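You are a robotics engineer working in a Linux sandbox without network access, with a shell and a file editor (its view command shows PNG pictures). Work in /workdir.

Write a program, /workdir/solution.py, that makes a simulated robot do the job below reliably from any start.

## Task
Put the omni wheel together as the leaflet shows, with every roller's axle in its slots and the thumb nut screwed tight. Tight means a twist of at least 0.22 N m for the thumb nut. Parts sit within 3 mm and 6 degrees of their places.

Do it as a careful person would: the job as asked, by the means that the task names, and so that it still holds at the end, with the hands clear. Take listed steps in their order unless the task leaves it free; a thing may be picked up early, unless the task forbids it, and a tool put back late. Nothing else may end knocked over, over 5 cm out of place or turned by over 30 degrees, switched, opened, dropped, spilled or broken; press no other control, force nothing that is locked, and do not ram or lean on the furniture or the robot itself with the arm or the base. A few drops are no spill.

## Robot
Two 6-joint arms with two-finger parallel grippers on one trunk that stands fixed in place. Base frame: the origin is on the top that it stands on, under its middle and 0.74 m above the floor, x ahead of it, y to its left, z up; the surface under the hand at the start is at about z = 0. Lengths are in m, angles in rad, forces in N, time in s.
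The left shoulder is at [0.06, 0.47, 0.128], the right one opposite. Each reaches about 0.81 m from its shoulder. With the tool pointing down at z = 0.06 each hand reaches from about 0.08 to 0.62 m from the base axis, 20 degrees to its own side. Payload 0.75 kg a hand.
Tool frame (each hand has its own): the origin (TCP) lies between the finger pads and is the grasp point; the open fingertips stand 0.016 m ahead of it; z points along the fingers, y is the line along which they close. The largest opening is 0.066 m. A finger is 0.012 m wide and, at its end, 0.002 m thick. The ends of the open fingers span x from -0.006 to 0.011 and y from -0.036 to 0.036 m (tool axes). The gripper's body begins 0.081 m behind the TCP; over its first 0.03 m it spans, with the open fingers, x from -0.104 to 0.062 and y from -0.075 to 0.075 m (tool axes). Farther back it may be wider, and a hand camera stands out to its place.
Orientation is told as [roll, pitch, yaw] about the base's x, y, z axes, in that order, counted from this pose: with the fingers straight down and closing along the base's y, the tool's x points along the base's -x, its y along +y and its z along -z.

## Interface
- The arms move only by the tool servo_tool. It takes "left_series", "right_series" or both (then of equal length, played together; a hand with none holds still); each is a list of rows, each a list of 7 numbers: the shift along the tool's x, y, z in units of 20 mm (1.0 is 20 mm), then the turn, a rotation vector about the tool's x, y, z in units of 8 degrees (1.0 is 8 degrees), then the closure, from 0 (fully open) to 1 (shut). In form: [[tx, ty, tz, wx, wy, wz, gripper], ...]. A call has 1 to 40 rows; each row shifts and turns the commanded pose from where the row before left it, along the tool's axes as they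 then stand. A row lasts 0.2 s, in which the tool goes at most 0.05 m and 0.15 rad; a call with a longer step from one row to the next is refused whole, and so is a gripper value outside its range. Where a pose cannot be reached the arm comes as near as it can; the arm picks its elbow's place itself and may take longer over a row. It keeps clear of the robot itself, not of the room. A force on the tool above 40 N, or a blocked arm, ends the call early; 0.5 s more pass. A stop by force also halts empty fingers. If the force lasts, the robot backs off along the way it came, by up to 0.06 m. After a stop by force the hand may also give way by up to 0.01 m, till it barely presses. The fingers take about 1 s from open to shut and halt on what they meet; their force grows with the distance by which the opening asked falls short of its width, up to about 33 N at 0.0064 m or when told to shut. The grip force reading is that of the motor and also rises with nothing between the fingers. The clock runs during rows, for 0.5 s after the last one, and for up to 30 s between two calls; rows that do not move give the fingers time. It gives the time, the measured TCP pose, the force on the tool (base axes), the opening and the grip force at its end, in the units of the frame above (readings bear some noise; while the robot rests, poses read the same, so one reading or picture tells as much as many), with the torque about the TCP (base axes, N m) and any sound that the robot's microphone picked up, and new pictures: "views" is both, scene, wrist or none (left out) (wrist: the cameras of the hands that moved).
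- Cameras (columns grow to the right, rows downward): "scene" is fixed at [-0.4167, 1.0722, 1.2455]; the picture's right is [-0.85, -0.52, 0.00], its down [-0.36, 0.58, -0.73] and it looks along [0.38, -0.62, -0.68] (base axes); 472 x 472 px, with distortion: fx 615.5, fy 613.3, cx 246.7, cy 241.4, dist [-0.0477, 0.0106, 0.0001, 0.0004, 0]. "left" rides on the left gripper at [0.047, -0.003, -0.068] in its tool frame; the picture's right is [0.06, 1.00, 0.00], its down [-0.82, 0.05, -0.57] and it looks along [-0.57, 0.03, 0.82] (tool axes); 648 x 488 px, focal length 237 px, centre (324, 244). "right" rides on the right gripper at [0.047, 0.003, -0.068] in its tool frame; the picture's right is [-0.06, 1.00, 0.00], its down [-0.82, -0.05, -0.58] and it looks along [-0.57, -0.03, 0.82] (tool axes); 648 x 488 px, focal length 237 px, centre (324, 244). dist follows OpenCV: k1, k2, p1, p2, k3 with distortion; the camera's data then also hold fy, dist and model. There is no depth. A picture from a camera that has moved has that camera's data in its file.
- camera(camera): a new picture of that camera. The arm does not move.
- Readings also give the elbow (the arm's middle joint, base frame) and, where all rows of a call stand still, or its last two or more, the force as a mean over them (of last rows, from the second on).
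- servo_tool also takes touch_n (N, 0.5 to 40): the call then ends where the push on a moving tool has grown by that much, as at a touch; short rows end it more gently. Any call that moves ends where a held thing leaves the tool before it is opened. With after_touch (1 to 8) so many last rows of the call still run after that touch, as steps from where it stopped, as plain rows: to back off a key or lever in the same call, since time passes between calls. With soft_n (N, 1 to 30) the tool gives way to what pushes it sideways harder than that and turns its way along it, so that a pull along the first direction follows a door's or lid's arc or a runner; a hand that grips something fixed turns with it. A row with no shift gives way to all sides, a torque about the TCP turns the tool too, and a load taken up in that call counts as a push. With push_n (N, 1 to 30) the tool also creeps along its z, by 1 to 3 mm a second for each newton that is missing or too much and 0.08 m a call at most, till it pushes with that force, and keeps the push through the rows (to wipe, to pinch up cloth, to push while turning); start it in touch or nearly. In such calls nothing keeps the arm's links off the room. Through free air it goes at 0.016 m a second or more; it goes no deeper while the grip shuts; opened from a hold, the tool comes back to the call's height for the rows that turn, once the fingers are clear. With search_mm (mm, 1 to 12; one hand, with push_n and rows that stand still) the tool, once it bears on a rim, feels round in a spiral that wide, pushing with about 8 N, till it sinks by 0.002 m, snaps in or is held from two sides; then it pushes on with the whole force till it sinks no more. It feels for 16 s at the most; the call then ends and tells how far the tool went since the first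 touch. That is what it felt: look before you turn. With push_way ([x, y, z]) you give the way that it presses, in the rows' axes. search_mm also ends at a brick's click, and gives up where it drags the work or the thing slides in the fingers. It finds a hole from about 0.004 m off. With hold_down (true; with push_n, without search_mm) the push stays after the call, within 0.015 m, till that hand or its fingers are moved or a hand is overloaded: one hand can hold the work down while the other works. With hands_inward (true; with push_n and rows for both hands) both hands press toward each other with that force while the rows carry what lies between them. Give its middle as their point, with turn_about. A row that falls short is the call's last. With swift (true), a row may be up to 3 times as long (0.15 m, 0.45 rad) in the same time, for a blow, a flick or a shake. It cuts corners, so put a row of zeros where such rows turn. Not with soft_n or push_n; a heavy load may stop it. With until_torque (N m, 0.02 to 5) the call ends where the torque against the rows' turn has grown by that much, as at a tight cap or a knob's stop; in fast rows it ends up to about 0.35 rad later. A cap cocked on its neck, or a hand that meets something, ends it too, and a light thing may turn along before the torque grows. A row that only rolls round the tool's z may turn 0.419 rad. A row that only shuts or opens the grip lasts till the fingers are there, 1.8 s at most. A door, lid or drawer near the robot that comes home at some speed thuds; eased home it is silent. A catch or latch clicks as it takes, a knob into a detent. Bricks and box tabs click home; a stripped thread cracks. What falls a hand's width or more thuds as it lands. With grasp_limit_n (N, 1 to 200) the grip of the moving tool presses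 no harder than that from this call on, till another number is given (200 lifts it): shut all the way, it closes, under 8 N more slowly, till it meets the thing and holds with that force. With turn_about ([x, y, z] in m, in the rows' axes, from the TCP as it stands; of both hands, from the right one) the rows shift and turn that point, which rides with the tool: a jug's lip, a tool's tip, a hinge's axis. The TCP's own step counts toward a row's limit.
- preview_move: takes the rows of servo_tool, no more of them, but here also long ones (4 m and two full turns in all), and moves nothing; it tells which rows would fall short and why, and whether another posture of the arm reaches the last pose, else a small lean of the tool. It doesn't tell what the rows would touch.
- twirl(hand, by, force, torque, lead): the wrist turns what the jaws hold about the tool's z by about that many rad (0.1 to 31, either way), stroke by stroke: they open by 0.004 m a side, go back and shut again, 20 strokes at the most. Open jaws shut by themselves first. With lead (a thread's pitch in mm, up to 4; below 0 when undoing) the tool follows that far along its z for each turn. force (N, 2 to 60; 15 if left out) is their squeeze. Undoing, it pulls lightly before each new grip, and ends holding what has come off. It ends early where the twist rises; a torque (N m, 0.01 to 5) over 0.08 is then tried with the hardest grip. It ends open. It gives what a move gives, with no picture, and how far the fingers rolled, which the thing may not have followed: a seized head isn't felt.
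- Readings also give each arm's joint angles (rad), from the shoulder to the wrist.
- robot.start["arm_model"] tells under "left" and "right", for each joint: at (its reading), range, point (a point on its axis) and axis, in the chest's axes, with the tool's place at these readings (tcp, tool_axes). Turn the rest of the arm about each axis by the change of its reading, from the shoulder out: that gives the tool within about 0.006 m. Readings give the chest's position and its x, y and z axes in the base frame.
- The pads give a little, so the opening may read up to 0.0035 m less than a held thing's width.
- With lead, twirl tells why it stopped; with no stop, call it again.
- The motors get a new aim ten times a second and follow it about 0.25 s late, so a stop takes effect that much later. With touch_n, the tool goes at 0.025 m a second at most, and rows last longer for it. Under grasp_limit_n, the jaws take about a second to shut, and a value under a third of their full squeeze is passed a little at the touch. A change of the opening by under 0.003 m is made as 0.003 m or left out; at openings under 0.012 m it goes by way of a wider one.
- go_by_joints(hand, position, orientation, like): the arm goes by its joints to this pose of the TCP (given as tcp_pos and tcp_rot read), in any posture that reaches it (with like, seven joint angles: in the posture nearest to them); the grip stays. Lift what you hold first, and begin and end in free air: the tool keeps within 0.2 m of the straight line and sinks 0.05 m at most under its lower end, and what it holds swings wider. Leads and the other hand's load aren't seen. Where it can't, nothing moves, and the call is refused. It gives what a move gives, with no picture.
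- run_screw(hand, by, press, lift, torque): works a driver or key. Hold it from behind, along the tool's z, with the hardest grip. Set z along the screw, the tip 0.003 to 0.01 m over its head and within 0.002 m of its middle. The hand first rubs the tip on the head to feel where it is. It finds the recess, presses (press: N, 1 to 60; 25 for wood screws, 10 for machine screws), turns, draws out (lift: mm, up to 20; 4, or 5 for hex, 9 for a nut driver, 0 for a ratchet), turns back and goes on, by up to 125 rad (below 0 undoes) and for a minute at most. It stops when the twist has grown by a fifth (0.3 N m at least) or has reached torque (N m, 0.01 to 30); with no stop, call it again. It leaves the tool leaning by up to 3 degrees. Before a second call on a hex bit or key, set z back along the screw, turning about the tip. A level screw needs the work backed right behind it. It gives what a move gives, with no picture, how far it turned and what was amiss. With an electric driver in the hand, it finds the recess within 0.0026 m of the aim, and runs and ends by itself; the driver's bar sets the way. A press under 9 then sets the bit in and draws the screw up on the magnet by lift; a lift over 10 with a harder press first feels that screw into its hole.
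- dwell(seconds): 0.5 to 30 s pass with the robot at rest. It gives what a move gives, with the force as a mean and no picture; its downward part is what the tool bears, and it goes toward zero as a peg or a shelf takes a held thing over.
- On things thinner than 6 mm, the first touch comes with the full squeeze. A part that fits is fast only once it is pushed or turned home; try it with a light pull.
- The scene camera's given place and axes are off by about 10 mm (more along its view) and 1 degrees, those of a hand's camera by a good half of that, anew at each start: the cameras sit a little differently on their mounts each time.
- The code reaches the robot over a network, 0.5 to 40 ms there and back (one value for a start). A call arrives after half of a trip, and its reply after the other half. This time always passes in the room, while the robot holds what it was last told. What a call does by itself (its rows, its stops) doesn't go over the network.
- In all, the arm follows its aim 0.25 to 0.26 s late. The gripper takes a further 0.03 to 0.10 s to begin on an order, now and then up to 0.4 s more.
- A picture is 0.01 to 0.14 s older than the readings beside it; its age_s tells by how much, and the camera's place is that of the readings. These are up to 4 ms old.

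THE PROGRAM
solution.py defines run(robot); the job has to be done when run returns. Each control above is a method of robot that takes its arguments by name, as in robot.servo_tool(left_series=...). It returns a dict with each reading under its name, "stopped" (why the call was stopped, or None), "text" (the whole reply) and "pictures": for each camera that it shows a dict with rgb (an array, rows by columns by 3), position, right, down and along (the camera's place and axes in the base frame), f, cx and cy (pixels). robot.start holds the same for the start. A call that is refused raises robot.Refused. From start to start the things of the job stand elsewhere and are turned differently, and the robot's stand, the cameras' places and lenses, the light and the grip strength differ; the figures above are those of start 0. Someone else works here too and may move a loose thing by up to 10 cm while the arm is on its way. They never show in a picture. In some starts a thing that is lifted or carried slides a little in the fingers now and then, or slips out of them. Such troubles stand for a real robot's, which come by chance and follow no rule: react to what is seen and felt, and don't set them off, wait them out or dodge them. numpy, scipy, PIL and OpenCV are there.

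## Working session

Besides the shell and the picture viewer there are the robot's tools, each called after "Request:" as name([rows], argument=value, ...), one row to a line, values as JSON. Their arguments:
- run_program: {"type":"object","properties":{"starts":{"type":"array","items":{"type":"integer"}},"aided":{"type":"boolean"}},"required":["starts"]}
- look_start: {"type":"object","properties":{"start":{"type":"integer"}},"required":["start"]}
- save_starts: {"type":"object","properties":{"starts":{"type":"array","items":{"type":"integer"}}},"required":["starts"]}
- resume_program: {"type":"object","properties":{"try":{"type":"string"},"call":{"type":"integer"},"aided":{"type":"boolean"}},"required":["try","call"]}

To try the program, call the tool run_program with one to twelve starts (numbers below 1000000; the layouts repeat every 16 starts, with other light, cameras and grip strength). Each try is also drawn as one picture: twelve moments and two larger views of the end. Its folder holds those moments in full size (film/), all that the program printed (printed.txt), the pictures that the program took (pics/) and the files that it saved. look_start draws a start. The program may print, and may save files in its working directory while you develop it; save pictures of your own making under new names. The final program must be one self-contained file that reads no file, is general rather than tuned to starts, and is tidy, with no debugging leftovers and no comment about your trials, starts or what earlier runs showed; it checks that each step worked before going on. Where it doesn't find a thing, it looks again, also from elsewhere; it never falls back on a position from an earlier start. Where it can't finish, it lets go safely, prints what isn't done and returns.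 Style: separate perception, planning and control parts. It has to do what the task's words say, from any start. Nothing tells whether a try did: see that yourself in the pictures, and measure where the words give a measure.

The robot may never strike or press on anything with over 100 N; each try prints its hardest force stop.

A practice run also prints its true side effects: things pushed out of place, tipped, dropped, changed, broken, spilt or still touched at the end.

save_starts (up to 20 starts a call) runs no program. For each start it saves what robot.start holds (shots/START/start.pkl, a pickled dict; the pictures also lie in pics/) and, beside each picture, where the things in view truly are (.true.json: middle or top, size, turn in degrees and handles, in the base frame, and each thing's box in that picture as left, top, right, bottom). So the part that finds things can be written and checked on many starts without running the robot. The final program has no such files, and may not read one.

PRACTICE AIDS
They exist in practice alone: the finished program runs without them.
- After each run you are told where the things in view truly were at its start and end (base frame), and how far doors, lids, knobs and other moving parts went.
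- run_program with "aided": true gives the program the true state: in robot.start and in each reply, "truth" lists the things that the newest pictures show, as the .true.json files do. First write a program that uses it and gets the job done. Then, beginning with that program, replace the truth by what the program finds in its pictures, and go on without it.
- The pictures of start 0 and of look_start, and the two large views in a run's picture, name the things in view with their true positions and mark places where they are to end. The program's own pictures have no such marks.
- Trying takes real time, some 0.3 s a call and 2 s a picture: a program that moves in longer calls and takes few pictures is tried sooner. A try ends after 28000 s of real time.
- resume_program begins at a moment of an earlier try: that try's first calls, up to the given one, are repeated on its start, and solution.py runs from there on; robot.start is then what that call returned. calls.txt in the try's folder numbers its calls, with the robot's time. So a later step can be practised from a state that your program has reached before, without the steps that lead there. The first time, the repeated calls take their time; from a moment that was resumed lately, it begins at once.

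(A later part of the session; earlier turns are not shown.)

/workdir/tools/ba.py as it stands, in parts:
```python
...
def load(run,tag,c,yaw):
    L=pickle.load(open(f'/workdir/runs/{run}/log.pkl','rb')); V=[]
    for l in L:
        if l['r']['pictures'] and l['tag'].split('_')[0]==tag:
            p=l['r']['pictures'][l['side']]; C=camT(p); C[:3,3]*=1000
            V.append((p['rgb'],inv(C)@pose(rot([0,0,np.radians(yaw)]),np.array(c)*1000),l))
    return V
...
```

View /workdir/view/a.png

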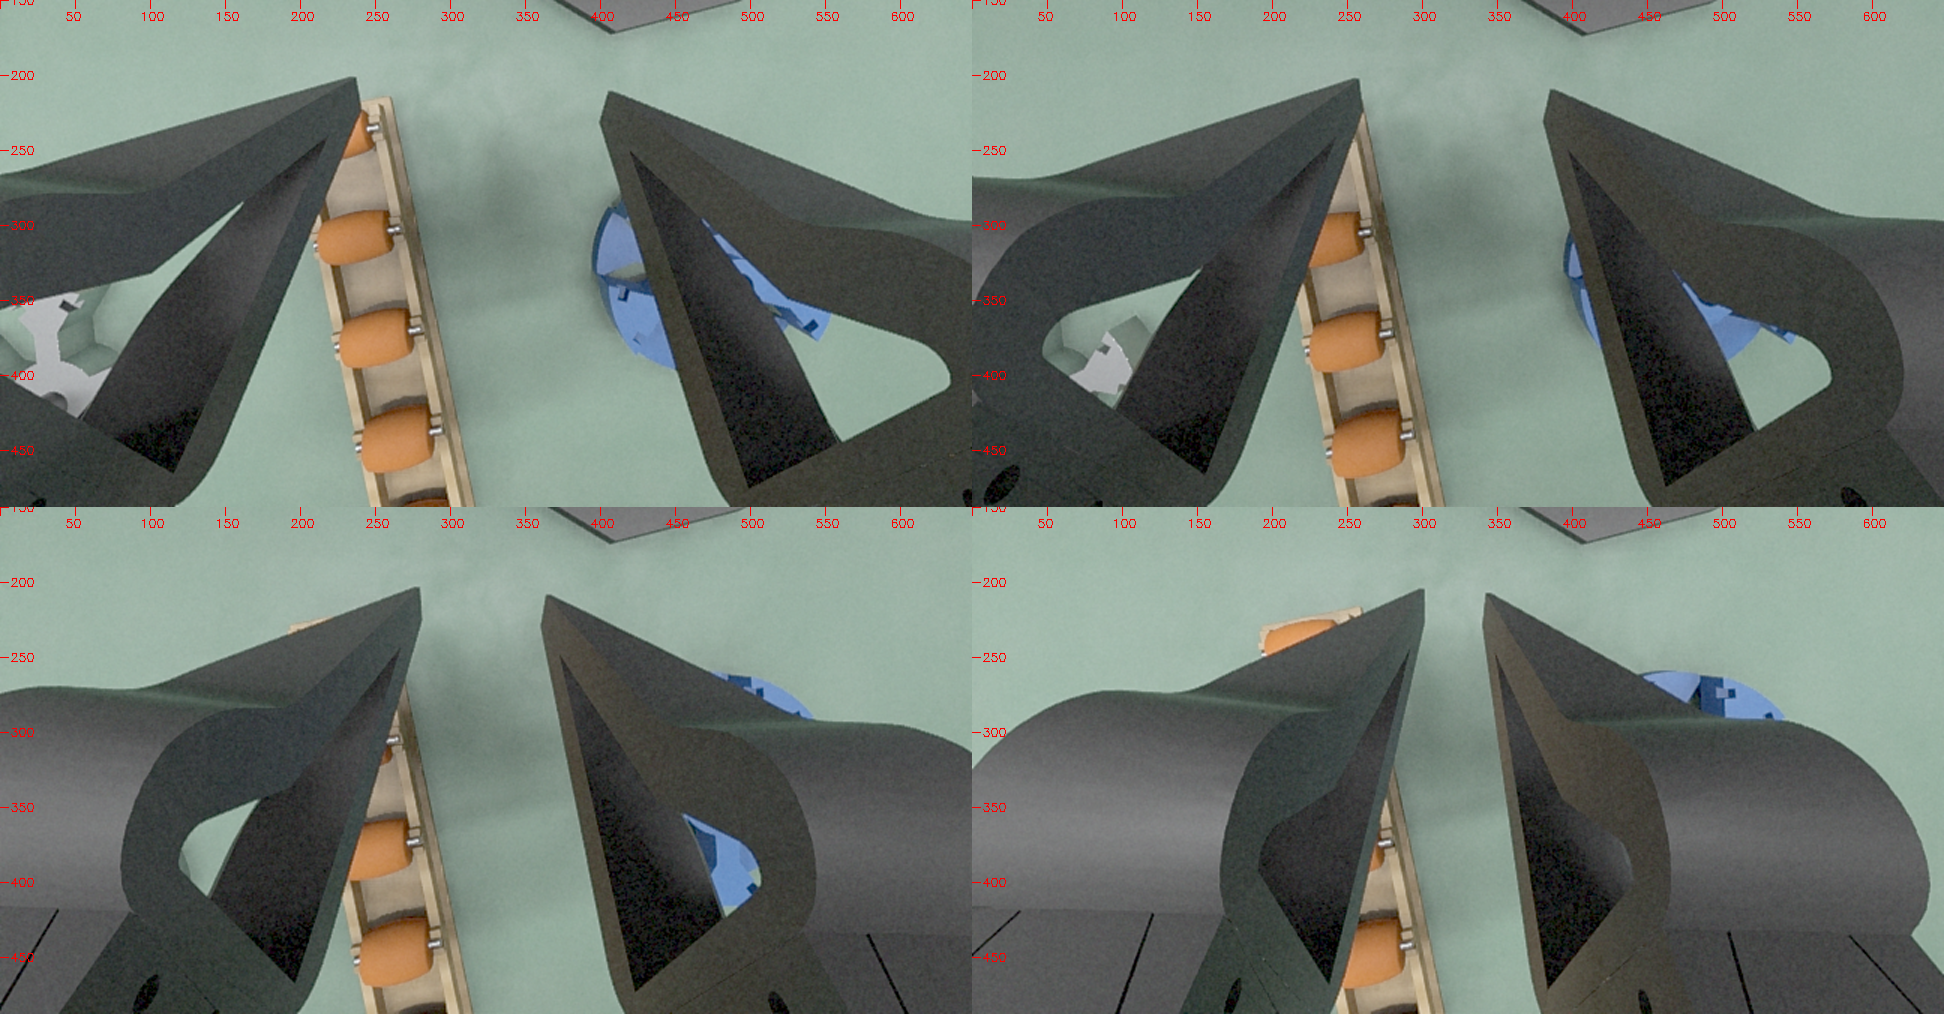

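```bash
cd /workdir; ls; ls tools runs; wc -l tools/*; cat tools/base.py tools/kin.py tools/base2.py
```

```text
pics
runs
shots
solution.py
start0
tools
view
runs:
002_start1
003_start1
004_start2
005_start2
006_start0
006_start2
006_start5

tools:
ba.py
base.py
base2.py
c2.py
calib_test.py
errs.py
fit_hub.py
fit_rest.py
fit_roller.py
fric.py
fric2.py
kin.py
mont.py
plot.py
  141 tools/ba.py
   39 tools/base.py
   28 tools/base2.py
   30 tools/c2.py
   30 tools/calib_test.py
    8 tools/errs.py
   16 tools/fit_hub.py
   30 tools/fit_rest.py
   33 tools/fit_roller.py
   24 tools/fric.py
   21 tools/fric2.py
   33 tools/kin.py
   15 tools/mont.py
   16 tools/plot.py
  464 total
import numpy as np, pickle, json, time
from scipy.spatial.transform import Rotation as Rot
R0 = np.diag([-1.0, 1.0, -1.0])
def rpy2R(rpy): return Rot.from_euler('xyz', rpy).as_matrix() @ R0
def R2rpy(R): return Rot.from_matrix(R @ R0).as_euler('xyz')
def down(yaw, pitch=0.0, roll=0.0): return rpy2R([roll, pitch, yaw])
class Arm:
    def __init__(s, robot, side, log):
        s.robot, s.side, s.log = robot, side, log
        s.r = robot.start
        s.cp = np.array(s.r[side+'_tcp_pos']); s.cR = rpy2R(s.r[side+'_tcp_rot']); s.g = 0.0
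    @property
    def p(s): return np.array(s.r[s.side+'_tcp_pos'])
    @property
    def R(s): return rpy2R(s.r[s.side+'_tcp_rot'])
    def rows(s, p, R, g=None, step=0.03, astep=0.12, n=None, hold=0):
        p = np.array(p, float)
        rv = Rot.from_matrix(s.cR.T @ R).as_rotvec()
        if n is None: n = max(1, int(np.ceil(max(np.linalg.norm(p-s.cp)/step, np.linalg.norm(rv)/astep))))
        if g is not None: s.g = g
        rows = []; d = (p-s.cp)/n; Rk = s.cR
        for k in range(n):
            rows.append([*(Rk.T@d/0.02), *(rv/n/np.radians(8)), s.g])
            Rk = Rk @ Rot.from_rotvec(rv/n).as_matrix()
        rows += [[0,0,0,0,0,0,s.g]]*hold
        s.cp, s.cR = p, R
        return [[float(v) for v in r] for r in rows]
    def go(s, p, R, g=None, views=None, step=0.03, astep=0.12, n=None, hold=0, tag='', **kw):
        rows = s.rows(p, R, g, step, astep, n, hold)
        while rows:
            a = {s.side+'_series': rows[:40]}; rows = rows[40:]
            if views and not rows: a['views'] = views
            s.r = s.robot.servo_tool(**a, **kw)
        s.report(tag)
        return s.r
    def report(s, tag=''):
        r = s.r; sd = s.side
        print(tag, sd, 't', r['time_s'], 'cmd', np.round(s.cp,4), 'err mm', np.round((s.p-s.cp)*1000,1), 'rot err deg', np.round(np.degrees(Rot.from_matrix(s.R@s.cR.T).as_rotvec()),2), 'F', r[sd+'_ft_force'], 'T', r[sd+'_ft_torque'], 'w', r[sd+'_gripper_width'], r[sd+'_finger_force'], 'stop', r['stopped'])
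        s.log.append(dict(tag=tag, side=sd, cp=s.cp.copy(), cR=s.cR.copy(), r=r))
import numpy as np
from scipy.spatial.transform import Rotation as Rot
def rot(v):
    v = np.asarray(v, float); a = np.linalg.norm(v)
    if a < 1e-12: return np.eye(3)
    k = v/a; K = np.array([[0,-k[2],k[1]],[k[2],0,-k[0]],[-k[1],k[0],0]])
    return np.eye(3)+np.sin(a)*K+(1-np.cos(a))*K@K
def rotvec(R): return Rot.from_matrix(R).as_rotvec()
IDX=[0,1,3,4,5,6]
class Chain:
    def __init__(s, m, chest):
        s.q0=np.array(m['at'])[IDX]; s.lim=np.array(m['range'])[IDX]
        s.pt=np.array(m['point'])[IDX]+chest; s.ax=np.array(m['axis'])[IDX]; s.ax/=np.linalg.norm(s.ax,axis=1)[:,None]
        s.tcp=np.array(m['tcp'])+chest; u,_,v=np.linalg.svd(np.array(m['tool_axes']).T); s.R=u@v
    def fk(s,q,full=False):
        R=np.eye(3); t=np.zeros(3); P=[];A=[]
        for i in range(6):
            P.append(R@s.pt[i]+t); A.append(R@s.ax[i])
            Ri=rot(s.ax[i]*(q[i]-s.q0[i])); t=t+R@(s.pt[i]-Ri@s.pt[i]); R=R@Ri
        p=R@s.tcp+t
        if full: return p,R@s.R,np.array(P),np.array(A)
        return p,R@s.R
    def jac(s,q):
        p,R,P,A=s.fk(q,True)
        return p,R,np.vstack([np.cross(A,p-P).T,A.T])
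    def ik(s,p,R,q,n=40):
        q=np.array(q,float)
        for _ in range(n):
            p1,R1,J=s.jac(q); e=np.r_[p-p1,rotvec(R@R1.T)]
            if np.abs(e).max()<1e-7: break
            d=J.T@np.linalg.solve(J@J.T+1e-6*np.eye(6),e); d*=min(1,0.4/np.abs(d).max())
            q=np.clip(q+d,s.lim[:,0],s.lim[:,1])
        return q,np.abs(e).max()
class Arm2(Arm):
    def __init__(s, robot, side, log):
        super().__init__(robot, side, log)
        s.ch = Chain(robot.start['arm_model'][side], np.array([0,0,0.128]))
        s.qc,_ = s.ch.ik(s.cp, s.cR, np.array(s.r[side+'_joint angles'])[IDX])
        s.sh = s.ch.pt[1]
    def heading(s, p): return np.arctan2(p[1]-s.sh[1], p[0]-s.sh[0])
    def ok(s, p, R, n=12):
        q = s.qc; rv = rotvec(s.cR.T@R)
        for k in range(1,n+1):
            q,e = s.ch.ik(s.cp+(np.array(p)-s.cp)*k/n, s.cR@rot(rv*k/n), q)
            if e>1e-5 or q[2]<0.45 or np.any(q-s.ch.lim[:,0]<0.12) or np.any(s.ch.lim[:,1]-q<0.12): return None
        return q
    def go(s, p, R, **kw):
        q = s.ok(p,R)
        if q is None:
            print('skip', kw.get('tag'), p); return None
        r = super().go(p,R,**kw); s.qc = q; s.log[-1]['qc']=q
        if r['stopped'] or 'out of reach' in r['text'] or 'short' in r['text']:
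            print(r['text']); 
            if not kw.get('touch_n'): raise RuntimeError('trouble')
            s.cp, s.cR = s.p, s.R
        return r
    def view(s, tgt, D, yaw, pitch=0.0, roll=0.0, tag='', slope=0.125):
        R = Rot.from_euler('z',yaw).as_matrix()@rpy2R([roll,pitch,0])
        p = np.array(tgt)-R@np.array([0.047-slope*D,0,-0.068+D])
        return s.go(p,R,views='wrist',tag=tag,hold=2)
def truth(robot,name): return [t for t in robot.start['truth'] if t['name']==name]
```

```bash
cd /workdir; cat tools/ba.py; cat tools/mont.py; cat tools/calib_test.py
```

```text
"""Offline: fit parametric part dimensions and camera poses to many views."""
import numpy as np, cv2, pickle, sys
from scipy.optimize import least_squares
from scipy.sparse import lil_matrix
sys.path.insert(0,'/workdir/tools')
from kin import rot, rotvec
def pose(R,p):
    T=np.eye(4); T[:3,:3]=R; T[:3,3]=p; return T
def inv(T): return pose(T[:3,:3].T,-T[:3,:3].T@T[:3,3])
def app(T,P): return P@T[:3,:3].T+T[:3,3]
def camT(p):
    R=np.c_[p['right'],p['down'],p['along']]; u,_,v=np.linalg.svd(R); return pose(u@v,p['position'])
def proj(P,f=237.1): return P[...,:2]/P[...,2:]*f+[323.5,243.5]
def line(a,b,n):
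    t=(np.arange(n)+.5)/n; a=np.array(a,float); b=np.array(b,float); m=min(0.25,0.8/np.linalg.norm(b-a)); t=m+(1-2*m)*t
    return a+(b-a)*t[:,None], np.tile((b-a)/np.linalg.norm(b-a),(n,1))
def arc(r,a0,a1,z,n):
    a=a0+(a1-a0)*(np.arange(n)+.5)/n
    return np.c_[r*np.cos(a),r*np.sin(a),np.full(n,z)], np.c_[-np.sin(a),np.cos(a),0*a]
A=np.pi/5
def star_pts(P):
    u=np.array([np.cos(A),np.sin(A)]); v=np.array([np.sin(A),-np.cos(A)])
    p0=u*np.sqrt(P['rc']**2-P['s']**2)+v*P['s']; t=(P['w']-v[1]*P['s'])/u[1]; p1=u*t+v*P['s']
    p2=np.array([np.sqrt(P['R']**2-P['w']**2),P['w']]); return p0,p1,p2
def five(E,turn=0):
    p=np.vstack([e[0] for e in E]); t=np.vstack([e[1] for e in E]); m=np.array([1,-1,1])
    p=np.vstack([p,p*m]); t=np.vstack([t,t*m])
    return [(p@rot([0,0,turn+2*A*k]).T,t@rot([0,0,turn+2*A*k]).T) for k in range(5)]
def star(P,z0,z1,slots,turn=0,bottom=True):
    p0,p1,p2=star_pts(P); E=[]; w=P['w']
    for z in ((z0,z1) if bottom else (z1,)):
        E+=[arc(P['rc'],0,np.arctan2(p0[1],p0[0]),z,3),line([*p0,z],[*p1,z],7),arc(P['R'],np.arctan2(p2[1],p2[0])+.01,A,z,10)]
        if slots and z==z1:
            a,b,e,d=P['sr']-P['sw']/2,P['sr']+P['sw']/2,P['se'],z1-P['sd']
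            E+=[line([*p1,z],[a,w,z],6),line([b,w,z],[*p2,z],3)]
            for zz in (z,d): E+=[line([a,w,zz],[a,e,zz],3),line([b,w,zz],[b,e,zz],3),line([a,e,zz],[b,e,zz],3)]
            E+=[line([a,w,d],[b,w,d],3),line([a,w,d],[a,w,z],2),line([b,w,d],[b,w,z],2)]
        else: E+=[line([*p1,z],[*p2,z],12)]
    E+=[line([*p2,z0],[*p2,z1],5)]
    return five(E,turn)
def star_poly(P,slots=False,turn=0):
    p0,p1,p2=star_pts(P); w=P['w']; a=np.linspace(np.arctan2(p2[1],p2[0]),A,8)
    h=[[P['rc'],0],p0,p1]
    if slots: h+=[[P['sr']-P['sw']/2,w],[P['sr']-P['sw']/2,P['se']],[P['sr']+P['sw']/2,P['se']],[P['sr']+P['sw']/2,w]]
    h=np.vstack([h,np.c_[np.cos(a),np.sin(a)]*P['R']]); h=np.vstack([(h*[1,-1])[::-1],h])
    return np.vstack([h@rot([0,0,turn+2*A*k])[:2,:2].T for k in range(5)])
def disc(r,n=60): a=np.arange(n)*2*np.pi/n; return np.c_[np.cos(a),np.sin(a)]*r
def limbs(c,zs,rf,dz=1e-3):
    r=rf(zs); dr=(rf(zs+dz)-rf(zs-dz))/(2*dz); rho=np.hypot(c[0],c[1]); a0=np.arctan2(c[1],c[0])
    k=np.clip((r+dr*(c[2]-zs))/rho,-1,1); E=[]
    for s in (1,-1):
        a=a0+s*np.arccos(k); E.append((np.c_[r*np.cos(a),r*np.sin(a),zs],np.c_[dr*np.cos(a),dr*np.sin(a),np.ones_like(a)]))
    return E
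class Occ:
    def __init__(s,layers,res=0.25,half=70):
        s.res,s.half=res,half; n=int(2*half/res); s.m=np.zeros((len(layers),n,n),np.uint8); s.z=[(l[0],l[1]) for l in layers]
        for i,l in enumerate(layers):
            cv2.fillPoly(s.m[i],[np.round((p+half)/res*16).astype(np.int32) for p in l[2]],1,shift=4)
            s.m[i]=cv2.erode(s.m[i],np.ones((3,3)))
    def hidden(s,P,c):
        d=c-P; d/=np.linalg.norm(d,axis=1)[:,None]; Q=P[:,None]+d[:,None]*np.arange(0.7,110,0.7)[None,:,None]
        ij=np.clip(np.round((Q[...,:2]+s.half)/s.res).astype(int),0,s.m.shape[1]-1); h=np.zeros(Q.shape[:2],bool)
        for m,(z0,z1) in zip(s.m,s.z): h|=(Q[...,2]>z0+.05)&(Q[...,2]<z1-.05)&(m[ij[...,1],ij[...,0]]>0)
        return h.any(1)
def candidates(img,uv,n,K=6):
    s=np.arange(-K-1,K+1.01,0.5); t=np.c_[-n[:,1],n[:,0]]; pr=0
    for o in (-1,0,1):
        q=(uv[:,None]+n[:,None]*s[None,:,None]+o*t[:,None]).astype(np.float32)
        pr=pr+cv2.remap(img,q[...,0],q[...,1],cv2.INTER_CUBIC,borderMode=cv2.BORDER_REPLICATE)/3
    g=np.linalg.norm(pr[:,2:]-pr[:,:-2],axis=2); s=s[1:-1]
    a,b,c=g[:,:-2],g[:,1:-1],g[:,2:]; pk=(b>a)&(b>=c)
    off=s[1:-1]+0.25*(a-c)/np.minimum(a-2*b+c,-1e-6)*pk
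    return off,b*pk
def fingermask(imgs):
    v=np.max([cv2.GaussianBlur(i.astype(np.float32),(0,0),1.5)[...,1] for i in imgs],0)
    return v
class BA:
    def __init__(s,views,P,edges,layers,mask,gamma=1.0):
        s.P=dict(P); s.edges=edges; s.layers=layers; s.T=[v[1].copy() for v in views]; s.rgb=[v[0] for v in views]; s.mask=mask
        s.img=[cv2.GaussianBlur((255*(v[0]/255.)**gamma).astype(np.float32),(0,0),0.5) for v in views]; s.P.setdefault('f',237.1); s.occ=Occ(layers(s.P))
    def pts(s,P,T):
        E=s.edges(P,inv(T)[:3,3]); return np.vstack([e[0] for e in E]),np.vstack([e[1] for e in E])
    def vis(s,i,T=None):
        T=s.T[i] if T is None else T
        p,t=s.pts(s.P,T); uv=proj(app(T,p),s.P['f']); d=proj(app(T,p+t*.1),s.P['f'])-uv; l=np.linalg.norm(d,axis=1); d/=l[:,None]+1e-9
        ok=(uv>3).all(1)&(uv<[644,484]).all(1)&(l>0.04); ij=np.clip(np.round(uv).astype(int),0,[647,487]); ok&=~s.mask[ij[:,1],ij[:,0]]
        ok&=~s.occ.hidden(p,inv(T)[:3,3]); idx=np.flatnonzero(ok)
        return idx,p[idx],uv[idx],np.c_[-d[idx,1],d[idx,0]]
    def coarse(s,i,rng=40,yaws=np.radians(np.arange(-8,9,2))):
        g=s.img[i]; gx=cv2.Sobel(g,-1,1,0)/8; gy=cv2.Sobel(g,-1,0,1)/8
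        M=[np.linalg.norm(gx*np.cos(a)+gy*np.sin(a),axis=2) for a in np.arange(8)*np.pi/8]; m=np.max(M,0)+1e-6
        M=[cv2.GaussianBlur(np.pad((x/m)**6*m/(m+8)*~s.mask,rng).astype(np.float32),(0,0),1.5) for x in M]; best=(-1,)
        for y in yaws:
            T=s.T[i]@pose(rot([0,0,y]),0); idx,p,uv,n=s.vis(i,T); b=np.round(np.arctan2(n[:,1],n[:,0])/np.pi*8).astype(int)%8
            S=sum(M[k][v:v+2*rng+1,u:u+2*rng+1] for k,(u,v) in zip(b,np.round(uv).astype(int)))/len(b)
            v,u=np.unravel_index(S.argmax(),S.shape)
            if S.max()>best[0]: best=(S.max(),T,u-rng,v-rng)
        T=best[1]; T[:2,3]+=np.array(best[2:])*T[2,3]/237.1; s.T[i]=T; return best[0],best[2:]
    def match(s,i,sig):
        idx,p,uv,n=s.vis(i); off,g=candidates(s.img[i],uv,n,max(3,int(2.5*sig)))
        w=g*np.exp(-0.5*(off/sig)**2); k=w.argmax(1); r=np.arange(len(k)); g=g[r,k]; off=off[r,k]; ok=g>5
        return idx[ok],(uv+n*off[:,None])[ok],n[ok],(g**2/(g**2+15**2))[ok]**.5
    def solve(s,names,sig,quiet=False):
        M=[s.match(i,sig) for i in range(len(s.T))]; nv=len(M); T0=[t.copy() for t in s.T]
        def unpack(x):
            P=dict(s.P); P.update({k:s.P[k]+x[6*nv+j] for j,k in enumerate(names)})
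            return P,[T0[i]@pose(rot(x[6*i:6*i+3]/50),x[6*i+3:6*i+6]) for i in range(nv)]
        def res(x):
            P,T=unpack(x)
            return np.concatenate([((proj(app(T[i],s.pts(P,T[i])[0][m[0]]),P['f'])-m[1])*m[2]).sum(1)*m[3] for i,m in enumerate(M)])
        x=np.zeros(6*nv+len(names)); own=np.concatenate([np.full(len(m[0]),i) for i,m in enumerate(M)])
        for it in range(2):
            r=res(x); J=np.zeros((len(r),len(x)))
            for j in range(6):
                d=np.zeros(len(x)); d[j:6*nv:6]=1e-3; J[np.arange(len(r)),6*own+j]=(res(x+d)-r)/1e-3
            for j in range(6*nv,len(x)):
                d=np.zeros(len(x)); d[j]=1e-3; J[:,j]=(res(x+d)-r)/1e-3
            dx=np.zeros(len(x))
            for k in range(6):
                w=1/(1+((r+J@dx)/(0.5*sig))**2); H=J.T@(J*w[:,None])+0.05*np.eye(len(x)); dx=-np.linalg.solve(H,J.T@(w*r))
            x+=dx
        s.P,s.T=unpack(x); r=res(x); s.r=r
        if names: s.occ=Occ(s.layers(s.P))
        sd=np.sqrt(np.diag(np.linalg.inv(H)))[6*nv:]*0.3
        if not quiet: print('sig',sig,'n',len(r),'med',np.median(abs(r)).round(3),' '.join(f'{k}={s.P[k]:.2f}({e:.2f})' for k,e in zip(names,sd)))
    def draw(s,i,k=3,pad=12):
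        idx,p,uv,n=s.vis(i); lo=np.maximum(uv.min(0)-pad,0).astype(int); hi=(uv.max(0)+pad).astype(int)
        c=(255*(s.rgb[i][lo[1]:hi[1],lo[0]:hi[0]]/255.)**.7).astype(np.uint8); c=cv2.resize(c,None,fx=k,fy=k,interpolation=cv2.INTER_CUBIC)
        for q in (uv-lo+.5)*k-.5: cv2.circle(c,tuple(np.round(q*16).astype(int)),14,(255,0,0),-1,cv2.LINE_AA,4)
        return c[::-1,::-1].copy()
def load(run,tag,c,yaw):
    L=pickle.load(open(f'/workdir/runs/{run}/log.pkl','rb')); V=[]
    for l in L:
        if l['r']['pictures'] and l['tag'].split('_')[0]==tag:
            p=l['r']['pictures'][l['side']]; C=camT(p); C[:3,3]*=1000
            V.append((p['rgb'],inv(C)@pose(rot([0,0,np.radians(yaw)]),np.array(c)*1000),l))
    return V
def mask_of(run,side):
    L=pickle.load(open(f'/workdir/runs/{run}/log.pkl','rb'))
    v=fingermask([l['r']['pictures'][side]['rgb'] for l in L if l['r']['pictures'] and l['side']==side])
    return cv2.dilate((v<62).astype(np.uint8),np.ones((9,9)))>0
import sys
from PIL import Image, ImageDraw
def mont(files, out, cols=2, rot=False, scale=1.0, crop=None, label=True):
    ims=[]
    for f in files:
        im = Image.open(f).convert('RGB') if isinstance(f,str) else Image.fromarray(f)
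        if crop: im=im.crop(crop)
        if rot: im=im.rotate(180)
        if scale!=1: im=im.resize((int(im.width*scale),int(im.height*scale)),Image.LANCZOS)
        if label and isinstance(f,str): ImageDraw.Draw(im).text((3,3),f.split('/')[-1],fill=(255,255,0))
        ims.append(im)
    w=max(i.width for i in ims); h=max(i.height for i in ims)
    M=Image.new('RGB',(w*cols,h*((len(ims)+cols-1)//cols)))
    for i,im in enumerate(ims): M.paste(im,(w*(i%cols),h*(i//cols)))
    M.save(out)
from ba import *
from base import rpy2R
from kin import *
np.set_printoptions(precision=2,suppress=True,linewidth=200)
S=pickle.load(open('../shots/2/start.pkl','rb')); ch=Chain(S['arm_model']['left'],np.array([0,0,.128]))
O=[]
for k,(name,c,yaw) in enumerate((('hub',[0.289,0.062,0],135),('blue',[0.313,0.443,0],-11))):
    P,T=pickle.load(open(f'/workdir/view/{name}fit.pkl','rb')); V=load('004_start2',name,c,yaw)
    for (a,T0,l),t in zip(V,T):
        r=l['r']; C=camT(r['pictures']['left']); Tt=pose(rpy2R(r['left_tcp_rot']),r['left_tcp_pos']); t=t.copy(); t[:3,3]/=1000
        O.append([k,C,Tt,t,l['qc']])
X0=inv(O[0][2])@O[0][1]; Xs=np.array([inv(o[2])@o[1] for o in O]); u,_,v=np.linalg.svd(Xs[:,:3,:3].mean(0)); X0=pose(u@v,Xs[:,:3,3].mean(0)); print(X0.round(4).tolist(),Xs[:,:3,3].std(0)*1000)
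for o in O:
    Tt=o[1]@inv(X0); o.append(ch.ik(Tt[:3,3],Tt[:3,:3],o[4])[0])
def grav(q):
    p,R,P,A=ch.fk(q,True); pts=[(P[1]+P[2])/2,(P[2]+P[4])/2,P[4]*.55+p*.45]; m=[0.8,0.75,1.0]; first=[1,2,4]
    return np.array([sum(mm*np.cross(pt-P[j],[0,0,-9.81])@A[j] for pt,mm,f in zip(pts,m,first) if f>=j) for j in range(6)])
G=[grav(o[5]) for o in O]
def res(x,use,show=False):
    x=x*use; r=[]
    for o,g in zip(O,G):
        p,R=ch.fk(o[5]+x[:6]+x[6:12]*g+x[24:30]*np.tanh(g/0.05)+x[30:36]*np.sin(o[5])+x[36:42]*np.cos(o[5])); W=pose(R,p)@X0@pose(rot(x[12:15]),x[15:18])@o[3]
        ob=x[18+3*o[0]:21+3*o[0]]; c=[[0.289,0.062],[0.313,0.443]][o[0]]; y=np.radians([135,-11-36][o[0]])
        e=np.r_[(W[:3,3]-[c[0]+ob[0],c[1]+ob[1],0])*1000,np.degrees(W[:2,2])*3,3*((np.degrees(np.arctan2(W[1,0],W[0,0])-y-ob[2])+36)%72-36)]
        r.append(e)
    r=np.array(r)
    if show: print(' rms mm',r[:,:3].std(0),'deg',r[:,3:].std(0)/3); print('  off deg',np.degrees(x[:6]),'comp',np.degrees(x[6:12]),'he',np.degrees(x[12:15]),x[15:18]*1000,'obj',x[18:24]*1000,'bl',np.degrees(x[24:30]),'sin',np.degrees(x[30:]))
    return np.r_[r.ravel(),x*5,x[[18,19,21,22]]*300]
for name,idx in (('he+obj',range(12,24)),('+offsets',[*range(6),*range(12,24)]),('+compliance',range(24)),('+backlash',range(30)),('+sin',range(42))):
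    use=np.zeros(42); use[list(idx)]=1; s=least_squares(res,np.zeros(42),args=(use,)); print(name); res(s.x,use,True)
```

```bash
cd /workdir; cat tools/fit_hub.py tools/fit_rest.py tools/fit_roller.py; cat solution.py | tail -40; ls view; python -c "
import json;print(json.dumps(json.load(open('shots/0/pics/000_scene.true.json')))[:2500])"; ls shots/0/pics
```

```text
from ba import *
from mont import mont
P=dict(R=64,rc=23,s=5.5,w=19,sr=52,sw=6,se=25.5,sd=4,h=15,rp=7.5,zp=68,zq=71,rq=5,rs=4,zs=82.5,zt=84,rt=3)
def edges(P,c):
    k=lambda r:(lambda z:0*z+r)
    return star(P,0,P['h'],True)+[arc(P['rp'],0,2*np.pi,P['h'],24),arc(P['rq'],0,2*np.pi,P['zq'],20),arc(P['rt'],0,2*np.pi,P['zt'],16)]+limbs(c,np.linspace(P['h']+2,P['zp']-3,25),k(P['rp']))+limbs(c,np.linspace(P['zq']+2,P['zs']-1,8),k(P['rs']))+limbs(c,np.linspace(P['zp']+.5,P['zq']-.5,3),lambda z:P['rp']+(P['rq']-P['rp'])*(z-P['zp'])/(P['zq']-P['zp']))
def layers(P): return [(0,P['h']-P['sd'],[star_poly(P)]),(P['h']-P['sd'],P['h'],[star_poly(P,True)]),(P['h'],P['zp'],[disc(P['rp'])]),(P['zp'],P['zq'],[disc(P['rq'])]),(P['zq'],P['zs'],[disc(P['rs'])]),(P['zs'],P['zt'],[disc(P['rt'])])]
if __name__=='__main__':
    V=load('004_start2','hub',[0.289,0.062,0],135)
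    b=BA(V,P,edges,layers,mask_of('004_start2','left'))
    for i in range(len(V)): print(b.coarse(i,yaws=np.radians(np.arange(-36,36,3))),end=' ')
    for sg in (3,2): b.solve([],sg)
    for sg in (2,1.5,1.5): b.solve(['rc','s','w','h','rp'],sg)
    for sg in (1.5,1.5,1,1,1): b.solve([k for k in P if k not in ('R',)],sg)
    pickle.dump((b.P,b.T),open('/workdir/view/hubfit.pkl','wb'))
    mont([b.draw(i) for i in (0,1,4,7)],'/workdir/view/a.png',2)
from ba import *
from mont import mont
k=lambda r:(lambda z:0*z+r)
C=lambda r,z,n=40:arc(r,0,2*np.pi,z,n)
S=dict(R=64,rc=25,s=6.4,w=18.6,sr=52,sw=5.6,se=25.1,sd=5.4)
ML,MR=mask_of('004_start2','left'),mask_of('004_start2','right')
out=[]
def go(name,V,P,edges,layers,M,first,yaws,show,fixed=('R',)):
    b=BA(V,P,edges,layers,M)
    print(name,[round(float(b.coarse(i,yaws=np.radians(yaws))[0]),2) for i in range(len(V))])
    for sg in (3,2): b.solve([],sg,1)
    for sg in (4,3,2,1.5): b.solve(first,sg,1)
    for sg in (1.5,1.5,1): b.solve([k for k in P if k not in fixed],sg,1)
    b.solve([k for k in P if k not in fixed],1)
    pickle.dump((b.P,b.T),open(f'/workdir/view/{name}fit.pkl','wb'))
    out.extend(b.draw(i) for i in show); return b
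if __name__=='__main__':
    P=dict(S,h1=13,h2=31,h3=41,rb=15,ri=8.5)
    go('blue',load('004_start2','blue',[0.313,0.443,0],-11),P,
     lambda P,c: star(P,0,P['h1'],False,A)+star(P,P['h1'],P['h2'],True)+[C(P['rb'],P['h2']),C(P['rb'],P['h3']),C(P['ri'],P['h3'])]+limbs(c,np.linspace(P['h2']+1,P['h3']-1,5),k(P['rb'])),
     lambda P:[(0,P['h1'],[star_poly(P,False,A)]),(P['h1'],P['h2']-P['sd'],[star_poly(P)]),(P['h2']-P['sd'],P['h2'],[star_poly(P,True)]),(P['h2'],P['h3'],[disc(P['rb'])])],ML,['h1','h2','h3','rb','ri'],np.arange(-36,36,3),(0,2))
    P=dict(R=64,rc=25,s=6.4,w=18.6,h1=12,h2=24,rb=19,ri=8.5)
    go('black',load('004_start2','black',[0.525,-0.273,0],-2),P,
     lambda P,c: star(P,0,P['h1'],False)+[C(P['rb'],P['h1']),C(P['rb'],P['h2']),C(P['ri'],P['h2'])]+limbs(c,np.linspace(P['h1']+1,P['h2']-1,5),k(P['rb'])),
     lambda P:[(0,P['h1'],[star_poly(P)]),(P['h1'],P['h2'],[disc(P['rb'])])],MR,['h1','h2','rb','ri'],np.arange(-36,36,3),(0,2))
    P=dict(R=17,h=14,ri=4)
    def ne(P,c):
        v=disc(P['R'],12); return [line([*v[i],z],[*v[i-1],z],5) for i in range(12) for z in (0,P['h'])]+[line([*v[i],0],[*v[i],P['h']],4) for i in range(12)]+[C(P['ri'],P['h'],20)]
    go('nut',load('004_start2','nut',[0.499,-0.141,0],8),P,ne,lambda P:[(0,P['h'],[disc(P['R'],12)])],MR,['h','ri'],np.arange(-15,15,3),(0,2))
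    mont(out,'/workdir/view/a.png',3)
from ba import *
from mont import mont
k=lambda r:(lambda z:0*z+r)
C=lambda r,z,n=40:arc(r,0,2*np.pi,z,n)
P=dict(r0=14,r1=11.5,hl=18,ra=2.5,ha=24.5,pitch=58.1,d0=0,d1=0,d3=0,d4=0)
def edges(P,c):
    E=[]
    for j in range(5):
        o=np.array([(j-2)*P['pitch'],0,P.get(f'd{j}',0)]); cc=c-o
        e=limbs(cc,np.linspace(-1,1,24)*(P['hl']-1),lambda z:P['r0']+(P['r1']-P['r0'])*(z/P['hl'])**2)
        for s in (1,-1): e+=[C(P['r1'],s*P['hl'],50),C(P['ra'],s*P['ha'],12)]+limbs(cc,s*np.linspace(P['hl']+1,P['ha']-1,4),k(P['ra']))
        E+=[(p+o,t) for p,t in e]
    return E
def layers(P):
    z=np.linspace(-P['hl'],P['hl'],19); f=lambda z:P['r0']+(P['r1']-P['r0'])*(z/P['hl'])**2
    D=lambda r:[disc(r)+[(j-2)*P['pitch'],0] for j in range(5)]
    box=np.array([[-135,-3],[135,-3],[135,-20],[-135,-20]])
    return [(a-.06,b+.06,D(min(f(a),f(b)))) for a,b in zip(z,z[1:])]+[(-P['ha'],P['ha'],D(P['ra'])),(19.5,25,[box]),(-25,-19.5,[box])]
Occ.__init__.__defaults__=(0.25,140)
V=load('004_start2','roller',[0.298,0.249,0.021],-3)
V=[(a,T@pose(rot([np.pi/2,0,0]),0),l) for a,T,l in V]
class B(BA):
    def coarse(s,i):
        best=None; T0=s.T[i].copy()
        for y in np.radians([-6,-3,0,3,6]):
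            s.T[i]=T0@pose(rot([0,y,0]),0); r=BA.coarse(s,i,yaws=[0])
            if best is None or r[0]>best[0]: best=(r[0],s.T[i].copy())
        s.T[i]=best[1]; return best[0]
b=B(V,P,edges,layers,mask_of('004_start2','left'))
print([b.coarse(i) for i in range(len(V))])
for sg in (6,5,4,3,2): b.solve([],sg,1)
for sg in (2,1.5,1.5,1,1): b.solve([k for k in P if k!='pitch'],sg)
mont([b.draw(i,2) for i in (2,3)],'/workdir/view/a.png',1)
        q = s.ok(p,R)
        if q is None:
            print('skip', kw.get('tag'), p); return None
        r = super().go(p,R,**kw); s.qc = q; s.log[-1]['qc']=q
        if r['stopped'] or 'out of reach' in r['text'] or 'short' in r['text']:
            print(r['text']); 
            if not kw.get('touch_n'): raise RuntimeError('trouble')
            s.cp, s.cR = s.p, s.R
        return r
    def view(s, tgt, D, yaw, pitch=0.0, roll=0.0, tag='', slope=0.125):
        R = Rot.from_euler('z',yaw).as_matrix()@rpy2R([roll,pitch,0])
        p = np.array(tgt)-R@np.array([0.047-slope*D,0,-0.068+D])
        return s.go(p,R,views='wrist',tag=tag,hold=2)
def truth(robot,name): return [t for t in robot.start['truth'] if t['name']==name]
def meas(A,r):
    return A.ch.ik(np.array(r[A.side+'_tcp_pos']),rpy2R(r[A.side+'_tcp_rot']),A.qc)[0]
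def run(robot):
    log = []; D=[]
    L, Rr = Arm2(robot,'left',log), Arm2(robot,'right',log)
    ds=np.array([3,21,11,6,8,8])*1e-3
    try:
        for pl in ([0.36,0.17,0.16],[0.3,0.32,0.16]):
            for A,sg in ((L,1),(Rr,-1)):
                p=np.array(pl)*[1,sg,1]
                if pl[1]<0.2: p=np.array([0.33,0.11*sg,0.16])
                R=down(0)
                A.r=robot.go_by_joints(hand=A.side,position=list(p),orientation=[0,0,0]); A.cp,A.cR=p,R; A.qc=A.ch.ik(p,R,A.qc)[0]
                A.report('gbj'); print((A.qc-meas(A,A.r))*1000); 
            print(A.r['text'][-500:])
            r=robot.dwell(seconds=4)
            for a in np.arange(0,1.5,0.2):
                for s in (1,1,-1,-1):
                    kw={}; rec={}
                    for A in (L,Rr):
                        q=meas(A,r); A.qc=q+np.array([0,-0.015 if pl[1]<0.2 else -0.01,0,0,0,0])+s*a*ds
                        kw[A.side+'_series']=A.rows(*A.ch.fk(A.qc),n=1,hold=4); rec[A.side]=[q,A.qc.copy()]
                    t0=r['time_s']; r=robot.servo_tool(**kw)
                    for A in (L,Rr): D.append((A.side,pl[1],*rec[A.side],meas(A,r),r['time_s']-t0))
    finally:
        pickle.dump(D, open('D.pkl','wb'))
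a.png
b.png
black.png
blackfit.pkl
blue.png
bluefit.pkl
hub.png
hubfit.pkl
nut.png
nutfit.pkl
roller.png
scenes0.png
scenes1.png
{"time_s": 0.0, "things": [{"name": "wheel hub", "centre": [0.317, -0.014, 0.042], "size": [0.125, 0.128, 0.084], "yaw": -173.0, "tilt": 0, "foot_top_z": [0.0, 0.084], "box": [208, 215, 248, 252]}, {"name": "blue hub plate", "centre": [0.287, 0.349, 0.021], "size": [0.128, 0.128, 0.041], "yaw": 148.0, "tilt": 0, "foot_top_z": [0.0, 0.041], "box": [134, 298, 184, 345]}, {"name": "black hub plate", "centre": [0.08, -0.213, 0.012], "size": [0.125, 0.128, 0.024], "yaw": -62.0, "tilt": 0, "foot_top_z": [0.0, 0.024], "box": [307, 210, 347, 241]}, {"name": "roller", "centre": [0.214, 0.187, 0.021], "size": [0.028, 0.028, 0.049], "yaw": 4.0, "tilt": 90, "foot_top_z": [0.005, 0.037], "box": [211, 283, 225, 297]}, {"name": "roller", "centre": [0.272, 0.191, 0.021], "size": [0.028, 0.028, 0.049], "yaw": 4.0, "tilt": 90, "foot_top_z": [0.005, 0.037]}, {"name": "roller", "centre": [0.329, 0.194, 0.021], "size": [0.028, 0.028, 0.049], "yaw": 4.0, "tilt": 90, "foot_top_z": [0.005, 0.037], "box": [174, 270, 181, 282]}, {"name": "roller", "centre": [0.388, 0.198, 0.021], "size": [0.028, 0.028, 0.049], "yaw": -176.0, "tilt": 90, "foot_top_z": [0.005, 0.037], "box": [155, 261, 170, 275]}, {"name": "roller", "centre": [0.446, 0.201, 0.021], "size": [0.028, 0.028, 0.049], "yaw": -176.0, "tilt": 90, "foot_top_z": [0.005, 0.037], "box": [138, 254, 152, 268]}, {"name": "roller", "centre": [0.215, -0.169, 0.021], "size": [0.028, 0.028, 0.049], "yaw": 2.0, "tilt": 90, "foot_top_z": [0.005, 0.037], "box": [276, 208, 287, 219]}, {"name": "roller", "centre": [0.273, -0.167, 0.021], "size": [0.028, 0.028, 0.049], "yaw": 2.0, "tilt": 90, "foot_top_z": [0.005, 0.037], "box":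 [259, 202, 270, 214]}, {"name": "roller", "centre": [0.331, -0.164, 0.021], "size": [0.028, 0.028, 0.049], "yaw": 2.0, "tilt": 90, "foot_top_z": [0.005, 0.037], "box": [242, 196, 253, 208]}, {"name": "roller", "centre": [0.39, -0.162, 0.021], "size": [0.028, 0.028, 0.049], "yaw": -178.0, "tilt": 90, "foot_top_z": [0.005, 0.037], "box": [226, 190, 237, 202]}, {"name": "roller", "centre": [0.448, -0.16, 0.021], "size": [0.028, 0.028, 0.049], "yaw": -178.0, "tilt": 90, "foot_top_z": [0.005, 0.037], "box": [209, 185, 221, 196]}, {"name": "thumb nut", "centre": [0.32, -0.253, 0.007], "size": [0.034, 0.034, 0.014], "yaw": -168.0, "tilt": 0, "foot_top_z": [0.0, 0.014], "box": [260, 187, 270, 195]}, {"name": "roller holder", "centre": [0.33, 0.194, 0.011], "size": [0.06, 0.27, 0.022], "yaw": -86.0, "tilt": 0, "foot_top_z": [
000_left.json
000_left.png
000_left.true.json
000_right.json
000_right.png
000_right.true.json
000_scene.json
000_scene.png
000_scene.true.json
```

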